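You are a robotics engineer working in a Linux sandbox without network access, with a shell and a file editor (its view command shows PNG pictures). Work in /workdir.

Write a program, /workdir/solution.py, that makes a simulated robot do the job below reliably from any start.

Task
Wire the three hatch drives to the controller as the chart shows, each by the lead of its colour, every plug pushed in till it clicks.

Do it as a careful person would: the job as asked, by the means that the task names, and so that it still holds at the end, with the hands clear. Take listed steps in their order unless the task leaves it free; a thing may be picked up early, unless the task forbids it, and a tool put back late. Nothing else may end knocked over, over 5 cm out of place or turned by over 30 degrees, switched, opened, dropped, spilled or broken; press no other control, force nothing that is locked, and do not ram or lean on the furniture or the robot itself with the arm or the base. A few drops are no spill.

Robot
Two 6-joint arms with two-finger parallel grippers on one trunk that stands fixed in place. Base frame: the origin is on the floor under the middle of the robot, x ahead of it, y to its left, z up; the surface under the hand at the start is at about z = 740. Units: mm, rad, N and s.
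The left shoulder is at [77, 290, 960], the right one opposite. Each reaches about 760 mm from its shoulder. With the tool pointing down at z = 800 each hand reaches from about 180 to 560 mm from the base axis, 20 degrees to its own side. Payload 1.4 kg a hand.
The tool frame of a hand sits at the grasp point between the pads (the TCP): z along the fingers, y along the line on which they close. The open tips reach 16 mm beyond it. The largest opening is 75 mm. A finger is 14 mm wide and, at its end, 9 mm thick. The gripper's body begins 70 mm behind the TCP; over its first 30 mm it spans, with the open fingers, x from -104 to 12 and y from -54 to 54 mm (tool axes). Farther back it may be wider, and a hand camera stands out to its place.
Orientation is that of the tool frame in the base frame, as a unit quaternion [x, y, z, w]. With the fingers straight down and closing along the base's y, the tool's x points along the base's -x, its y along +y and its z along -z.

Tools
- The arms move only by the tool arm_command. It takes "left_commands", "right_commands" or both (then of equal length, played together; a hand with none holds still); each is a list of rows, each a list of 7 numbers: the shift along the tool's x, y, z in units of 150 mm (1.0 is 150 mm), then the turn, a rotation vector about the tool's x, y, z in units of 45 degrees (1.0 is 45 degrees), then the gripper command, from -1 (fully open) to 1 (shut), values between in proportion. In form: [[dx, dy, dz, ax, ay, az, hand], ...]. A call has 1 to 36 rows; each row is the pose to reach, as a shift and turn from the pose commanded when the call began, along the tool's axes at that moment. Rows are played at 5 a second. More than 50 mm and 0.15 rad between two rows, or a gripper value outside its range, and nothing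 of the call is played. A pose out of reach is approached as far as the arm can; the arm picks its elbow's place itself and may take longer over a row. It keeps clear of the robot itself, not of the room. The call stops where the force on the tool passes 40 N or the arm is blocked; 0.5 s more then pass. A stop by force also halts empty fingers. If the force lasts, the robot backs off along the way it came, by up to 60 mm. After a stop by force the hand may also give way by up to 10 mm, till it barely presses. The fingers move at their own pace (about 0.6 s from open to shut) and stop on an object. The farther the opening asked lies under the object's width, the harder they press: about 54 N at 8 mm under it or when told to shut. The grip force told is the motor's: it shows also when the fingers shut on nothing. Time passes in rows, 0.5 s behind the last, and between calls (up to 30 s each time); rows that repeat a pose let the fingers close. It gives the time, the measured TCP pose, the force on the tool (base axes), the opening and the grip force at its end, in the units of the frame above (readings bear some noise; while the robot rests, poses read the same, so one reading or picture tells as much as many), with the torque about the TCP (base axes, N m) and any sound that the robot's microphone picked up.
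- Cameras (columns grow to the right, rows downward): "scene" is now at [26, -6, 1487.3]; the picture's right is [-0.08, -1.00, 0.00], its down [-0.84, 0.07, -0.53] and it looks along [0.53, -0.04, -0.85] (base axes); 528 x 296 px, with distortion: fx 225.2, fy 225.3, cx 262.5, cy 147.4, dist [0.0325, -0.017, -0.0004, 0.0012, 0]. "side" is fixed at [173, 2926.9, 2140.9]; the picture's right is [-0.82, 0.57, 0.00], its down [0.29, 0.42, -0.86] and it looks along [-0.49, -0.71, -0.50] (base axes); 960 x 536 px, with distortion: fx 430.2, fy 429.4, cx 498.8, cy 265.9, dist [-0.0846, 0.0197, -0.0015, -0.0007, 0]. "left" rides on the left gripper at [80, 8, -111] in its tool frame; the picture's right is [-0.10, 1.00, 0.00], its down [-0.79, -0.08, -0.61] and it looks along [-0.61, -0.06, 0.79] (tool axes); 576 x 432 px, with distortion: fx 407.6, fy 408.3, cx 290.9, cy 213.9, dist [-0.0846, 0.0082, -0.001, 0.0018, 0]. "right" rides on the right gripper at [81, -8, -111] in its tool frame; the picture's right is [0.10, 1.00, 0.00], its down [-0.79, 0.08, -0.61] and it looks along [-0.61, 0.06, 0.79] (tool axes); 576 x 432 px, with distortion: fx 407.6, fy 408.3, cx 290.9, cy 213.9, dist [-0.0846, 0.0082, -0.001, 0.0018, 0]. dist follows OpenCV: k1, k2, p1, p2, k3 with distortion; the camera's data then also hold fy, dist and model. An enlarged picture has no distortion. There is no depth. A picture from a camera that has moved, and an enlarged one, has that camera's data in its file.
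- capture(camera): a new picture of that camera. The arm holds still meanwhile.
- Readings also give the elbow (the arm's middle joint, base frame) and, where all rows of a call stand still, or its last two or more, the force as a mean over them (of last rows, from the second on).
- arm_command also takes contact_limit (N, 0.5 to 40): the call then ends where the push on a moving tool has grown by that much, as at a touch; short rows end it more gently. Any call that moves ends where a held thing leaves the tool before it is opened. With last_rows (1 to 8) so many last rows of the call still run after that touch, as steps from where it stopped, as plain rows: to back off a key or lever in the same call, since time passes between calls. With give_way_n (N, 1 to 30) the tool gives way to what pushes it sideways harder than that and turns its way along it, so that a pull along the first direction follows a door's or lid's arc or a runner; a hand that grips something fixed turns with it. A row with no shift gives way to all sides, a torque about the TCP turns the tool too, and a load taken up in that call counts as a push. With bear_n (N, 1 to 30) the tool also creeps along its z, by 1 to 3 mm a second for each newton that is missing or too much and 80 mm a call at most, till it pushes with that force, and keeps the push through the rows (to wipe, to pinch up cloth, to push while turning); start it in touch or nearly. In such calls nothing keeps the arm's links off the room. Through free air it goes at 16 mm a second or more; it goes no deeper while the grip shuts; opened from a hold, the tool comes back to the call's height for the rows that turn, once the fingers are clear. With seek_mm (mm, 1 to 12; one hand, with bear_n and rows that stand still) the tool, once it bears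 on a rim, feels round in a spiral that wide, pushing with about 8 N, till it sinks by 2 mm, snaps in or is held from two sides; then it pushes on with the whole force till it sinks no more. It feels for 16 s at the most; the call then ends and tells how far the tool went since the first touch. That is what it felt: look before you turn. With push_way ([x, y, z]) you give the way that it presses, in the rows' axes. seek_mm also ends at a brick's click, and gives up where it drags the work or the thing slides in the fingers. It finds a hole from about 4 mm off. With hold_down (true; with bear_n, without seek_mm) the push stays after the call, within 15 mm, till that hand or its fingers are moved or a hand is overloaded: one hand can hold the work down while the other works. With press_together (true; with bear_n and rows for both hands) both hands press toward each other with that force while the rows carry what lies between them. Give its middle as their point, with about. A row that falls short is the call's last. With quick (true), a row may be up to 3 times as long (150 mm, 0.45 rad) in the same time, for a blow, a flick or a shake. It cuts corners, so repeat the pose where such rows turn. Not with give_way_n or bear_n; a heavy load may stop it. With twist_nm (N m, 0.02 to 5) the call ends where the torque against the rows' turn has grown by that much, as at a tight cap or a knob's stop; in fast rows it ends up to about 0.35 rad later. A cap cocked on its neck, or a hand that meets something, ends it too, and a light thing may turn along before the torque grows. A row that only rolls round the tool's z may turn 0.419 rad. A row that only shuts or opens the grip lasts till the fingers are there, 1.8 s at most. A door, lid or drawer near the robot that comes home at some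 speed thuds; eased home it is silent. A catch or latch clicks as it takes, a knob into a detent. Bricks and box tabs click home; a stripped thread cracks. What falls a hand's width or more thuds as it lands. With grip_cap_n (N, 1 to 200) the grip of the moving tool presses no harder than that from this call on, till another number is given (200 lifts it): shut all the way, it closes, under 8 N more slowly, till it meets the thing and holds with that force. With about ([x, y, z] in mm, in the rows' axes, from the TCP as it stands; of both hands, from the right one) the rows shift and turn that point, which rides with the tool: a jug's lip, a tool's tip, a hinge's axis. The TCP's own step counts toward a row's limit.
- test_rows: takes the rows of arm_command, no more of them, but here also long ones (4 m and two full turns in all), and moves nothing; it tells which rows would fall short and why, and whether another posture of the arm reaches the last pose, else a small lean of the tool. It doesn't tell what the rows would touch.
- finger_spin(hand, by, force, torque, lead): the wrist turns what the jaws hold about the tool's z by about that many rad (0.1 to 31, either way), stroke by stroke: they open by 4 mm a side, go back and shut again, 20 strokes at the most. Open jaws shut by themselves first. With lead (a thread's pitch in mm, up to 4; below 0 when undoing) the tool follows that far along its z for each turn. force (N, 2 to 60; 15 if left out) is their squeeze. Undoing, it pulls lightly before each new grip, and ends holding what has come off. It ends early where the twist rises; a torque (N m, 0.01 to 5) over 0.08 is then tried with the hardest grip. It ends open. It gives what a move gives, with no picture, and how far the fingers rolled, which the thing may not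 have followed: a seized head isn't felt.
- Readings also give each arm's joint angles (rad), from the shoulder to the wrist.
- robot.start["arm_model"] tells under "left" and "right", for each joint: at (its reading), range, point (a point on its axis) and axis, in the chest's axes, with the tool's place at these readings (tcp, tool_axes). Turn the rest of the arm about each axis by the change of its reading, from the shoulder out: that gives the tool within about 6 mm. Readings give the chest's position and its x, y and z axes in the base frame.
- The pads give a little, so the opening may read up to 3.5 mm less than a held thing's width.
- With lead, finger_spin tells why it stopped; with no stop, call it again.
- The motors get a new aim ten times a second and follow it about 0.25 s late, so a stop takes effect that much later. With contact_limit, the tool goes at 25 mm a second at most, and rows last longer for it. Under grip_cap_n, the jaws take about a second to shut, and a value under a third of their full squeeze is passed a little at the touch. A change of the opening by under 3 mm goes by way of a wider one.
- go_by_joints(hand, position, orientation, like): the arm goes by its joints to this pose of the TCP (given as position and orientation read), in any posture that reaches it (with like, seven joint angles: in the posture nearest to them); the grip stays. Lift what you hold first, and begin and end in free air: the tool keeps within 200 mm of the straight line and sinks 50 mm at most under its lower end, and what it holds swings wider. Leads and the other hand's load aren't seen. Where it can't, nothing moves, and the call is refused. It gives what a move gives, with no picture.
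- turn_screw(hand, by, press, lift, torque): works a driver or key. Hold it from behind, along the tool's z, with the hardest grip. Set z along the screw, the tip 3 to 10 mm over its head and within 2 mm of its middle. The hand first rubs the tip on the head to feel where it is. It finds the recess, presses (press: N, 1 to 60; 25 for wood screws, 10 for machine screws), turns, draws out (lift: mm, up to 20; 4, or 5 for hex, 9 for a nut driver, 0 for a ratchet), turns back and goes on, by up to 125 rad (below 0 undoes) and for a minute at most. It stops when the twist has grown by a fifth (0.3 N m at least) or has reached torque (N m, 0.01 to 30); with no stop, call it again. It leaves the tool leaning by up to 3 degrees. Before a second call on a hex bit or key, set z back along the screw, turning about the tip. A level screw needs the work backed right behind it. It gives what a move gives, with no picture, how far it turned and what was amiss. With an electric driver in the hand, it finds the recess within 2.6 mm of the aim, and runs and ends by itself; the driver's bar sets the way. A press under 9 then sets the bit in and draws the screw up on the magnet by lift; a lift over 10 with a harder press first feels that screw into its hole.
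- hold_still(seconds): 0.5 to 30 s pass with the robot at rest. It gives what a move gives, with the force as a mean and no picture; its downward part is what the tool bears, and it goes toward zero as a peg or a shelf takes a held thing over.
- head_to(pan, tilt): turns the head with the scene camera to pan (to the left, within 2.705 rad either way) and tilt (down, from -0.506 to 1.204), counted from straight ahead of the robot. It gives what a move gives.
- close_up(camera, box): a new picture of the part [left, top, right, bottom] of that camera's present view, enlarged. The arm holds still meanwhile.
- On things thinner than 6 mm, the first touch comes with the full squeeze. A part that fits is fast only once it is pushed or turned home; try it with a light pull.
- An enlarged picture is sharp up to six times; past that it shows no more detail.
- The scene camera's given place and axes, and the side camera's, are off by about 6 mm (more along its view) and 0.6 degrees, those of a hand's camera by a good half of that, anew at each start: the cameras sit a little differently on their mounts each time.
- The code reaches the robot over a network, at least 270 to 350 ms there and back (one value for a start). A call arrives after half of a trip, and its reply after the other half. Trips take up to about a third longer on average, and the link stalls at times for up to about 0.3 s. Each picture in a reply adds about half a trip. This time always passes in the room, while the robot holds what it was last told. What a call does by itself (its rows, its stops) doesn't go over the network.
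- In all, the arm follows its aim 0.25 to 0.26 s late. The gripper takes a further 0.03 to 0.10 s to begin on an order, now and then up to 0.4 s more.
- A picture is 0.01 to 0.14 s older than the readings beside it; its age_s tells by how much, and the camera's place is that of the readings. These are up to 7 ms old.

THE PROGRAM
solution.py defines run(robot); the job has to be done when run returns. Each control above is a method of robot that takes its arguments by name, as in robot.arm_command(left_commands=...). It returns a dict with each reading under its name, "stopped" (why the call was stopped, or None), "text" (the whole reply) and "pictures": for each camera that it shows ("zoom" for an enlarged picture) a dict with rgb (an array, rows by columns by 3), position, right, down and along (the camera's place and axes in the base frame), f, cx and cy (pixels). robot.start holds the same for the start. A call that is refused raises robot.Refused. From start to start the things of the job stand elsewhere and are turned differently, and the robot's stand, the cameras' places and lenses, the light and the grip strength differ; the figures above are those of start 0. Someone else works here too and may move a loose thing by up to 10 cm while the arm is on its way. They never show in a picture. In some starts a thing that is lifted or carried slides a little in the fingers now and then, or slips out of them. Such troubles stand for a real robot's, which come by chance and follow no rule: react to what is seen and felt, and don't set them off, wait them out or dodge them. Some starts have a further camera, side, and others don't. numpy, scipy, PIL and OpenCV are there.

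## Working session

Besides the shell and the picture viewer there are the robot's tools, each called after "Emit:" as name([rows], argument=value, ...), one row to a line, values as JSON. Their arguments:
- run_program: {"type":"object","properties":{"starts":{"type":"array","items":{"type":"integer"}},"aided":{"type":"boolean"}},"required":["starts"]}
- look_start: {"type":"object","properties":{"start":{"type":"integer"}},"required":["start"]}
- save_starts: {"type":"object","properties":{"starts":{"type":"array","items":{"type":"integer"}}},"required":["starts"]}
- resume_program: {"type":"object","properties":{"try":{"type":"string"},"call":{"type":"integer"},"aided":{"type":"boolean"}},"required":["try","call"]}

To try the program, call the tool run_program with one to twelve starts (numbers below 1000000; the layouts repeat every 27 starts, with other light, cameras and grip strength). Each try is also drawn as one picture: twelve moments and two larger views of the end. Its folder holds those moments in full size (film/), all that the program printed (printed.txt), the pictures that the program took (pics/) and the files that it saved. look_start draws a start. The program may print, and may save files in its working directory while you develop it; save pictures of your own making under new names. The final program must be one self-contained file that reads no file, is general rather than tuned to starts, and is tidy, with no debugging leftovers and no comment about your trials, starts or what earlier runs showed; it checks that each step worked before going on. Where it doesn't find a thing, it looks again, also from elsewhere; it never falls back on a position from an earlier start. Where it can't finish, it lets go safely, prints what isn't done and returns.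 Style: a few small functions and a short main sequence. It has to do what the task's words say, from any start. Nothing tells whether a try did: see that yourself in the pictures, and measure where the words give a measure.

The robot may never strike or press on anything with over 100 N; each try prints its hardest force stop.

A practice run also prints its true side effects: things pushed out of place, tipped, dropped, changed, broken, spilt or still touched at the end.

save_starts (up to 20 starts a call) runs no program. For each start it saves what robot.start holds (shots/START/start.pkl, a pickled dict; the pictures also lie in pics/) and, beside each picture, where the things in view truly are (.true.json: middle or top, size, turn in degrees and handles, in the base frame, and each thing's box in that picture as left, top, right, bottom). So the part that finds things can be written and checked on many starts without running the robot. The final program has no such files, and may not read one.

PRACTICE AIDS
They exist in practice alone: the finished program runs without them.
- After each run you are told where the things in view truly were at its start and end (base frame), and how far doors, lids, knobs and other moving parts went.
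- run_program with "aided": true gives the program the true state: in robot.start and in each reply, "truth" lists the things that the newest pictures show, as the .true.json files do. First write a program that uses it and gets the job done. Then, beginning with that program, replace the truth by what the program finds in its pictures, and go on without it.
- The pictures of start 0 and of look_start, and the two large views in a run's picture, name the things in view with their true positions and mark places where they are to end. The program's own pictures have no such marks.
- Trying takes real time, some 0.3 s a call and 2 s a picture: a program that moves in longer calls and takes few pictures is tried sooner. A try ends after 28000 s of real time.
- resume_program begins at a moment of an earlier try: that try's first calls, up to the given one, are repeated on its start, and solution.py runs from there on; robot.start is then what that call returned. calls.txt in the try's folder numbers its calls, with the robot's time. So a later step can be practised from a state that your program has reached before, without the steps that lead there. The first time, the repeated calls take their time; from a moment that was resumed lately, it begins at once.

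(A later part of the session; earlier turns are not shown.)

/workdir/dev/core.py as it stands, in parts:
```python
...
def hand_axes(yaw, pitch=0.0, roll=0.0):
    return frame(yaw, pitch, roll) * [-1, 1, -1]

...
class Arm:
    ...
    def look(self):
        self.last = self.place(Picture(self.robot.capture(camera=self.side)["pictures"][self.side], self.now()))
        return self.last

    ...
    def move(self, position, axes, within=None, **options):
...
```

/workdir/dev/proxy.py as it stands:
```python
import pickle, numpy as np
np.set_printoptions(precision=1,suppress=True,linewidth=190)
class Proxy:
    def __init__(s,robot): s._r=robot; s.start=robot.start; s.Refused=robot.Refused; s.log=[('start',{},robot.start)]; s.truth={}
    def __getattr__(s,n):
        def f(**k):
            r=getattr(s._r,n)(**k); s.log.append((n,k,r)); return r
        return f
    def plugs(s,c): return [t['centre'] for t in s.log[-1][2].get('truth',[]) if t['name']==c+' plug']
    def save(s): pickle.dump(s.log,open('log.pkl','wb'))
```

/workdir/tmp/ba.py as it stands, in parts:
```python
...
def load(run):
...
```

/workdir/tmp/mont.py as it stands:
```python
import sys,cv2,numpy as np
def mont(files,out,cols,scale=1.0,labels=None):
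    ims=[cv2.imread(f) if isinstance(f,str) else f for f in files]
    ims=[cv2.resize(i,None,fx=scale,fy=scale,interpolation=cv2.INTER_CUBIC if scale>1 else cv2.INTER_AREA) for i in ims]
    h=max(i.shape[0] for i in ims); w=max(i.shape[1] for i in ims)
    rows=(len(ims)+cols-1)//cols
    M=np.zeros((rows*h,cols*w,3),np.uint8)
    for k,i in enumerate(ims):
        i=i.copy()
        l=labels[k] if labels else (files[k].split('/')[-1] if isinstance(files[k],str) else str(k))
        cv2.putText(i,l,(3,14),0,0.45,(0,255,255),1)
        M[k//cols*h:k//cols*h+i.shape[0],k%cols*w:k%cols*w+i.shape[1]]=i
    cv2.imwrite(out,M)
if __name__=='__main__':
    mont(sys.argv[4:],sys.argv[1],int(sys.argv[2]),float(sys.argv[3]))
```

View /workdir/tmp/m.png

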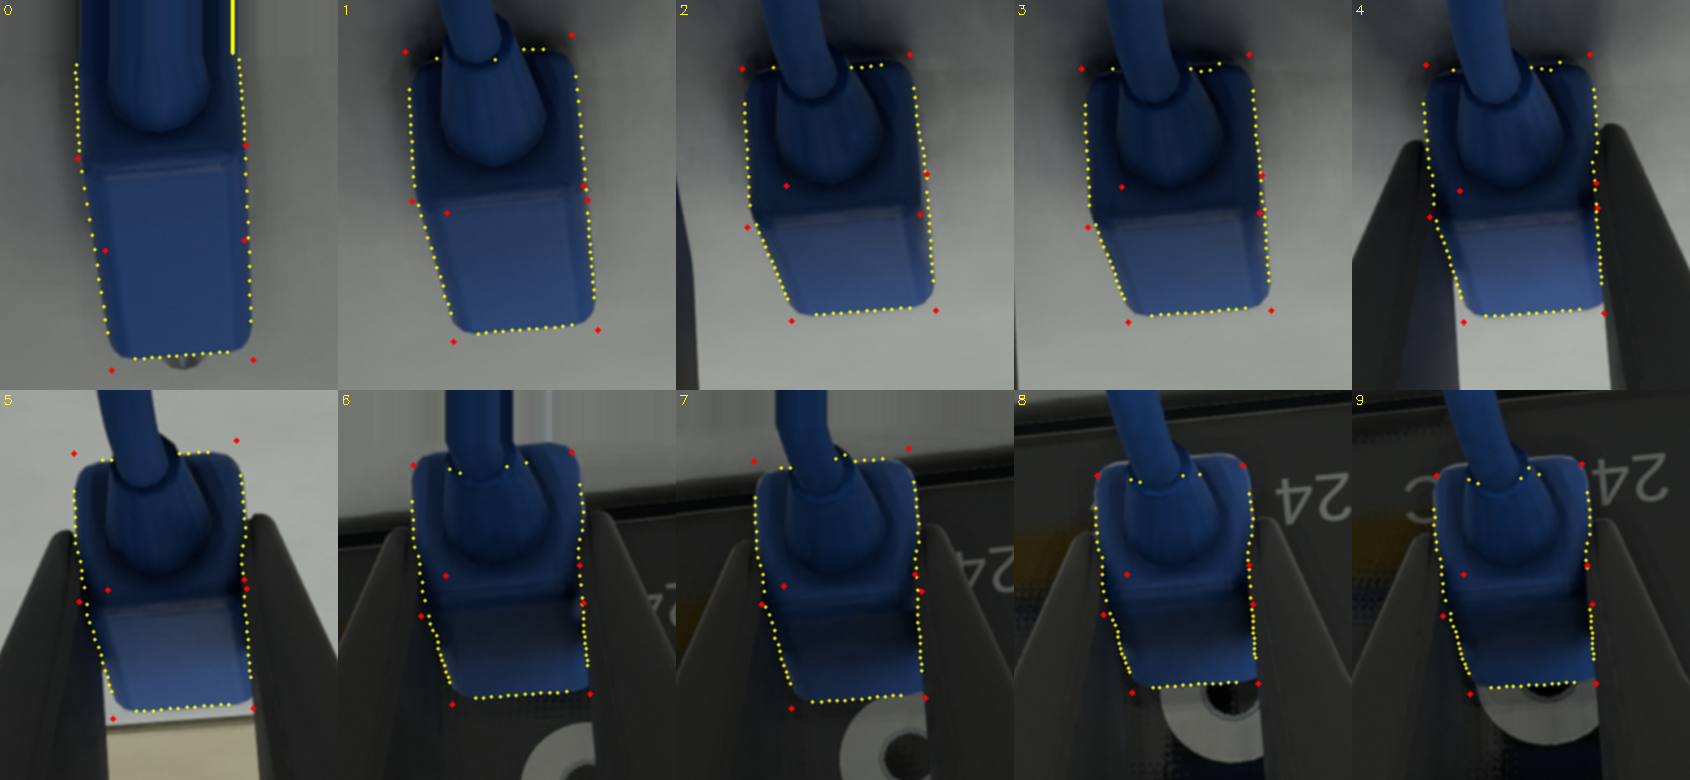

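```bash
cd /workdir && cat > solution.py <<'E'
import sys; sys.path.insert(0,'/workdir/dev')
import core
from core import *
from proxy import Proxy
def run(robot):
    robot=Proxy(robot)
    try: go(robot)
    finally: robot.save()
def go(robot):
    st=dict(robot.start); a=Arm(robot,'left',st); b=Arm(robot,'right',st)
    a.move(np.array([280,380,980.]),hand_axes(0,0))
    for p,yaw,pitch in[((380,-280,1030),0,62),((360,-200,1060),-10,55)]:
        b.move(np.array(p,float),hand_axes(yaw,pitch)); b.look()
E
python3 -c "
import pickle
L=pickle.load(open('tmp/layouts.pkl','rb'))
print({s:(int(v[0][0]),int(round(v[0][1]-385))) for s,v in L.items()})"
```

```text
{0: (550, 0), 1: (550, -150), 10: (550, 0), 11: (450, -100), 2: (500, -50), 3: (500, -50), 4: (450, -50), 5: (550, -50), 6: (450, 0), 7: (550, -150), 8: (550, 50), 9: (500, 0), 12: (550, -150), 13: (550, 50), 14: (500, 0), 15: (500, -50), 16: (500, -50), 17: (500, -150), 18: (550, -100), 19: (450, 50), 20: (550, -150), 21: (500, -50), 22: (550, -150), 23: (450, -100), 24: (450, -50), 25: (550, -150), 26: (450, 0)}
```

Emit:
run_program(starts=[0,1,2,4,6,7,8,11,12,19,21,24], aided=true)

```text
start 0: the program ran to its end; ended at 8 s after 5 calls; force stops 0; side effects: none; picture: runs/018_start0/film.png
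truly, at the start (base frame, mm): red lead middle [342.0, -54.0, 743.0]; red plug middle [362.0, 249.0, 747.0], turned 169.0 degrees; red plug middle [316.0, -357.0, 747.0], turned -157.0 degrees; yellow lead middle [458.0, 101.0, 744.0]; yellow plug middle [377.0, 387.0, 747.0], turned 36.0 degrees; yellow plug middle [517.0, -192.0, 748.0], turned -86.0 degrees; blue lead middle [473.0, 86.0, 744.0]; blue plug middle [435.0, 380.0, 747.0], turned -47.0 degrees; blue plug middle [469.0, -198.0, 747.0], turned -85.0 degrees
truly, at the end (base frame, mm): red lead middle [342.0, -54.0, 743.0]; red plug middle [362.0, 249.0, 747.0], turned 169.0 degrees; red plug middle [316.0, -357.0, 747.0], turned -157.0 degrees; yellow lead middle [458.0, 101.0, 744.0]; yellow plug middle [377.0, 387.0, 747.0], turned 36.0 degrees; yellow plug middle [517.0, -192.0, 748.0], turned -86.0 degrees; blue lead middle [473.0, 86.0, 744.0]; blue plug middle [435.0, 380.0, 747.0], turned -47.0 degrees; blue plug middle [469.0, -198.0, 747.0], turned -85.0 degrees

start 1: the program ran to its end; ended at 7 s after 5 calls; force stops 0; side effects: none; picture: runs/018_start1/film.png
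truly, at the start (base frame, mm): red lead middle [463.0, -164.0, 744.0]; red plug middle [522.0, 133.0, 747.0], turned 144.0 degrees; red plug middle [427.0, -464.0, 747.0], turned 132.0 degrees; yellow lead middle [374.0, -51.0, 743.0]; yellow plug middle [413.0, 251.0, 747.0], turned -53.0 degrees; yellow plug middle [341.0, -353.0, 747.0], turned 122.0 degrees; blue lead middle [473.0, -144.0, 743.0]; blue plug middle [456.0, 159.0, 747.0], turned -17.0 degrees; blue plug middle [490.0, -445.0, 747.0], turned -109.0 degrees
truly, at the end (base frame, mm): red lead middle [463.0, -164.0, 744.0]; red plug middle [522.0, 133.0, 747.0], turned 144.0 degrees; yellow lead middle [374.0, -51.0, 743.0]; yellow plug middle [413.0, 251.0, 747.0], turned -53.0 degrees; blue lead middle [473.0, -144.0, 743.0]; blue plug middle [456.0, 159.0, 747.0], turned -17.0 degrees

start 2: the program ran to its end; ended at 9 s after 5 calls; force stops 0; side effects: none; picture: runs/018_start2/film.png
truly, at the start (base frame, mm): red lead middle [369.0, -100.0, 745.0]; red plug middle [371.0, 196.0, 747.0], turned -111.0 degrees; red plug middle [325.0, -381.0, 748.0], turned -119.0 degrees; yellow lead middle [352.0, -44.0, 744.0]; yellow plug middle [280.0, 242.0, 747.0], turned -35.0 degrees; yellow plug middle [370.0, -339.0, 747.0], turned 68.0 degrees; blue lead middle [433.0, -41.0, 743.0]; blue plug middle [431.0, 263.0, 747.0], turned -62.0 degrees; blue plug middle [430.0, -344.0, 747.0], turned -124.0 degrees
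truly, at the end (base frame, mm): red lead middle [369.0, -100.0, 745.0]; red plug middle [371.0, 196.0, 747.0], turned -111.0 degrees; yellow lead middle [352.0, -44.0, 744.0]; yellow plug middle [280.0, 242.0, 747.0], turned -35.0 degrees; blue lead middle [433.0, -41.0, 743.0]; blue plug middle [431.0, 263.0, 747.0], turned -62.0 degrees

start 4: the program ran to its end; ended at 8 s after 5 calls; force stops 0; side effects: none; picture: runs/018_start4/film.png
truly, at the start (base frame, mm): red lead middle [283.0, -90.0, 743.0]; red plug middle [336.0, 209.0, 747.0], turned 162.0 degrees; red plug middle [225.0, -388.0, 747.0], turned -163.0 degrees; yellow lead middle [354.0, -112.0, 743.0]; yellow plug middle [412.0, 185.0, 747.0], turned -164.0 degrees; yellow plug middle [292.0, -406.0, 747.0], turned -122.0 degrees; blue lead middle [383.0, 21.0, 744.0]; blue plug middle [380.0, 316.0, 747.0], turned -76.0 degrees; blue plug middle [360.0, -257.0, 747.0], turned -60.0 degrees; wiring chart middle [709.0, -329.0, 873.0], turned -88.0 degrees
truly, at the end (base frame, mm): red lead middle [283.0, -90.0, 743.0]; red plug middle [336.0, 209.0, 747.0], turned 162.0 degrees; red plug middle [225.0, -388.0, 747.0], turned -163.0 degrees; yellow lead middle [354.0, -112.0, 743.0]; yellow plug middle [412.0, 185.0, 747.0], turned -164.0 degrees; yellow plug middle [292.0, -406.0, 747.0], turned -122.0 degrees; blue lead middle [383.0, 21.0, 744.0]; blue plug middle [380.0, 316.0, 747.0], turned -76.0 degrees; blue plug middle [360.0, -257.0, 747.0], turned -60.0 degrees; wiring chart middle [709.0, -329.0, 873.0], turned -88.0 degrees

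start 6: the program ran to its end; ended at 8 s after 5 calls; force stops 0; side effects: none; picture: runs/018_start6/film.png
truly, at the start (base frame, mm): red lead middle [317.0, 53.0, 743.0]; red plug middle [330.0, -249.0, 747.0], turned 102.0 degrees; yellow lead middle [296.0, 156.0, 743.0]; yellow plug middle [285.0, -147.0, 747.0], turned -133.0 degrees; blue lead middle [370.0, 23.0, 743.0]; blue plug middle [348.0, 326.0, 747.0], turned -58.0 degrees; blue plug middle [386.0, -280.0, 747.0], turned -120.0 degrees
truly, at the end (base frame, mm): red lead middle [317.0, 53.0, 743.0]; yellow lead middle [296.0, 156.0, 743.0]; blue lead middle [370.0, 23.0, 743.0]; blue plug middle [348.0, 326.0, 747.0], turned -58.0 degrees; wiring chart middle [718.0, -224.0, 873.0], turned -102.0 degrees

start 7: the program ran to its end; ended at 9 s after 5 calls; force stops 0; side effects: none; picture: runs/018_start7/film.png
truly, at the start (base frame, mm): red lead middle [406.0, -29.0, 743.0]; red plug middle [375.0, 269.0, 747.0], turned -87.0 degrees; red plug middle [426.0, -330.0, 747.0], turned -122.0 degrees; yellow lead middle [331.0, -166.0, 743.0]; yellow plug middle [317.0, 137.0, 747.0], turned -93.0 degrees; yellow plug middle [352.0, -469.0, 747.0], turned -78.0 degrees; blue lead middle [374.0, -153.0, 743.0]; blue plug middle [356.0, 147.0, 747.0], turned -82.0 degrees; blue plug middle [416.0, -450.0, 747.0], turned -90.0 degrees
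truly, at the end (base frame, mm): red lead middle [406.0, -29.0, 743.0]; red plug middle [375.0, 269.0, 747.0], turned -87.0 degrees; red plug middle [426.0, -330.0, 747.0], turned -122.0 degrees; yellow lead middle [331.0, -166.0, 743.0]; yellow plug middle [317.0, 137.0, 747.0], turned -93.0 degrees; yellow plug middle [352.0, -469.0, 747.0], turned -78.0 degrees; blue lead middle [374.0, -153.0, 743.0]; blue plug middle [356.0, 147.0, 747.0], turned -82.0 degrees

start 8: the program ran to its end; ended at 8 s after 5 calls; force stops 0; side effects: none; picture: runs/018_start8/film.png
truly, at the start (base frame, mm): red lead middle [404.0, 166.0, 744.0]; red plug middle [409.0, -134.0, 747.0], turned -177.0 degrees; yellow lead middle [383.0, 34.0, 744.0]; yellow plug middle [392.0, 333.0, 747.0], turned -169.0 degrees; yellow plug middle [386.0, -261.0, 747.0], turned -76.0 degrees; blue lead middle [501.0, 145.0, 743.0]; blue plug middle [495.0, 449.0, 747.0], turned -61.0 degrees; blue plug middle [501.0, -159.0, 747.0], turned -123.0 degrees
truly, at the end (base frame, mm): red lead middle [404.0, 166.0, 744.0]; red plug middle [409.0, -134.0, 747.0], turned -177.0 degrees; yellow lead middle [383.0, 34.0, 744.0]; yellow plug middle [392.0, 333.0, 747.0], turned -169.0 degrees; blue lead middle [501.0, 145.0, 743.0]; blue plug middle [495.0, 449.0, 747.0], turned -61.0 degrees; blue plug middle [501.0, -159.0, 747.0], turned -123.0 degrees

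start 11: the program ran to its end; ended at 9 s after 5 calls; force stops 0; side effects: none; picture: runs/018_start11/film.png
truly, at the start (base frame, mm): red lead middle [386.0, 37.0, 743.0]; red plug middle [387.0, -263.0, 747.0], turned -151.0 degrees; yellow lead middle [246.0, -164.0, 743.0]; yellow plug middle [272.0, 138.0, 747.0], turned -51.0 degrees; blue lead middle [414.0, -81.0, 744.0]; blue plug middle [410.0, 217.0, 747.0], turned -89.0 degrees; blue plug middle [377.0, -364.0, 747.0], turned -55.0 degrees
truly, at the end (base frame, mm): red lead middle [386.0, 37.0, 743.0]; red plug middle [387.0, -263.0, 747.0], turned -151.0 degrees; yellow lead middle [246.0, -164.0, 743.0]; yellow plug middle [272.0, 138.0, 747.0], turned -51.0 degrees; blue lead middle [414.0, -81.0, 744.0]; blue plug middle [410.0, 217.0, 747.0], turned -89.0 degrees; wiring chart middle [695.0, -375.0, 873.0], turned -97.0 degrees

start 12: the program ran to its end; ended at 9 s after 5 calls; force stops 0; side effects: none; picture: runs/018_start12/film.png
truly, at the start (base frame, mm): red lead middle [454.0, 10.0, 744.0]; red plug middle [512.0, 292.0, 747.0], turned -118.0 degrees; red plug middle [388.0, -276.0, 748.0], turned -105.0 degrees; yellow lead middle [360.0, -207.0, 743.0]; yellow plug middle [365.0, 96.0, 747.0], turned -142.0 degrees; yellow plug middle [390.0, -505.0, 747.0], turned -72.0 degrees; blue lead middle [421.0, -167.0, 743.0]; blue plug middle [476.0, 128.0, 747.0], turned 21.0 degrees; blue plug middle [356.0, -461.0, 748.0], turned -104.0 degrees
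truly, at the end (base frame, mm): red lead middle [454.0, 10.0, 744.0]; red plug middle [512.0, 292.0, 747.0], turned -118.0 degrees; red plug middle [388.0, -276.0, 748.0], turned -105.0 degrees; yellow lead middle [360.0, -207.0, 743.0]; yellow plug middle [365.0, 96.0, 747.0], turned -142.0 degrees; blue lead middle [421.0, -167.0, 743.0]; blue plug middle [476.0, 128.0, 747.0], turned 21.0 degrees

start 19: the program ran to its end; ended at 8 s after 5 calls; force stops 0; side effects: none; picture: runs/018_start19/film.png
truly, at the start (base frame, mm): red lead middle [344.0, 28.0, 744.0]; red plug middle [356.0, 320.0, 747.0], turned -165.0 degrees; red plug middle [366.0, -265.0, 747.0], turned -114.0 degrees; yellow lead middle [245.0, 161.0, 743.0]; yellow plug middle [260.0, -142.0, 747.0], turned 131.0 degrees; blue lead middle [335.0, 144.0, 743.0]; blue plug middle [289.0, 441.0, 747.0], turned -71.0 degrees; blue plug middle [381.0, -153.0, 747.0], turned -71.0 degrees
truly, at the end (base frame, mm): red lead middle [344.0, 28.0, 744.0]; red plug middle [356.0, 320.0, 747.0], turned -165.0 degrees; yellow lead middle [245.0, 161.0, 743.0]; blue lead middle [335.0, 144.0, 743.0]; blue plug middle [289.0, 441.0, 747.0], turned -71.0 degrees; blue plug middle [381.0, -153.0, 747.0], turned -71.0 degrees; wiring chart middle [724.0, -213.0, 873.0], turned -98.0 degrees

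start 21: the program ran to its end; ended at 8 s after 5 calls; force stops 0; side effects: none; picture: runs/018_start21/film.png
truly, at the start (base frame, mm): red lead middle [361.0, 65.0, 743.0]; red plug middle [379.0, -239.0, 749.0], turned 8.0 degrees; yellow lead middle [296.0, -88.0, 743.0]; yellow plug middle [274.0, 215.0, 747.0], turned -42.0 degrees; yellow plug middle [324.0, -390.0, 747.0], turned 133.0 degrees; blue lead middle [348.0, -108.0, 743.0]; blue plug middle [315.0, 193.0, 747.0], turned -68.0 degrees; blue plug middle [376.0, -410.0, 747.0], turned -175.0 degrees
truly, at the end (base frame, mm): red lead middle [361.0, 65.0, 743.0]; red plug middle [379.0, -239.0, 749.0], turned 8.0 degrees; yellow lead middle [296.0, -88.0, 743.0]; yellow plug middle [274.0, 215.0, 747.0], turned -42.0 degrees; blue lead middle [348.0, -108.0, 743.0]; blue plug middle [315.0, 193.0, 747.0], turned -68.0 degrees

start 24: the program ran to its end; ended at 9 s after 5 calls; force stops 0; side effects: none; picture: runs/018_start24/film.png
truly, at the start (base frame, mm): red lead middle [348.0, -26.0, 743.0]; red plug middle [412.0, 272.0, 747.0], turned 96.0 degrees; red plug middle [278.0, -321.0, 747.0], turned 111.0 degrees; yellow lead middle [281.0, 73.0, 743.0]; yellow plug middle [336.0, 372.0, 747.0], turned -56.0 degrees; yellow plug middle [232.0, -227.0, 747.0], turned 119.0 degrees; blue lead middle [347.0, -11.0, 744.0]; blue plug middle [359.0, 292.0, 747.0], turned -123.0 degrees; blue plug middle [333.0, -313.0, 747.0], turned -1.0 degrees; wiring chart middle [697.0, -275.0, 873.0], turned -88.0 degrees
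truly, at the end (base frame, mm): red lead middle [348.0, -26.0, 743.0]; red plug middle [412.0, 272.0, 747.0], turned 96.0 degrees; red plug middle [278.0, -321.0, 747.0], turned 111.0 degrees; yellow lead middle [281.0, 73.0, 743.0]; yellow plug middle [336.0, 372.0, 747.0], turned -56.0 degrees; yellow plug middle [232.0, -227.0, 747.0], turned 119.0 degrees; blue lead middle [347.0, -11.0, 744.0]; blue plug middle [359.0, 292.0, 747.0], turned -123.0 degrees; blue plug middle [333.0, -313.0, 747.0], turned -1.0 degrees; wiring chart middle [697.0, -275.0, 873.0], turned -88.0 degrees
```

```bash
cd /workdir && python3 - <<'E'
import sys,glob,cv2; sys.path.insert(0,'tmp')
from mont import mont
ims=[];L=[]
for s in(0,1,4,6,7,8,11,19):
    for f in sorted(glob.glob(f'runs/018_start{s}/pics/*_right.png'))[1:]: ims.append(cv2.imread(f)[::-1,::-1]); L.append(str(s))
mont(ims,'tmp/m.png',4,.7,L)
E
```

```text
(no output)
```

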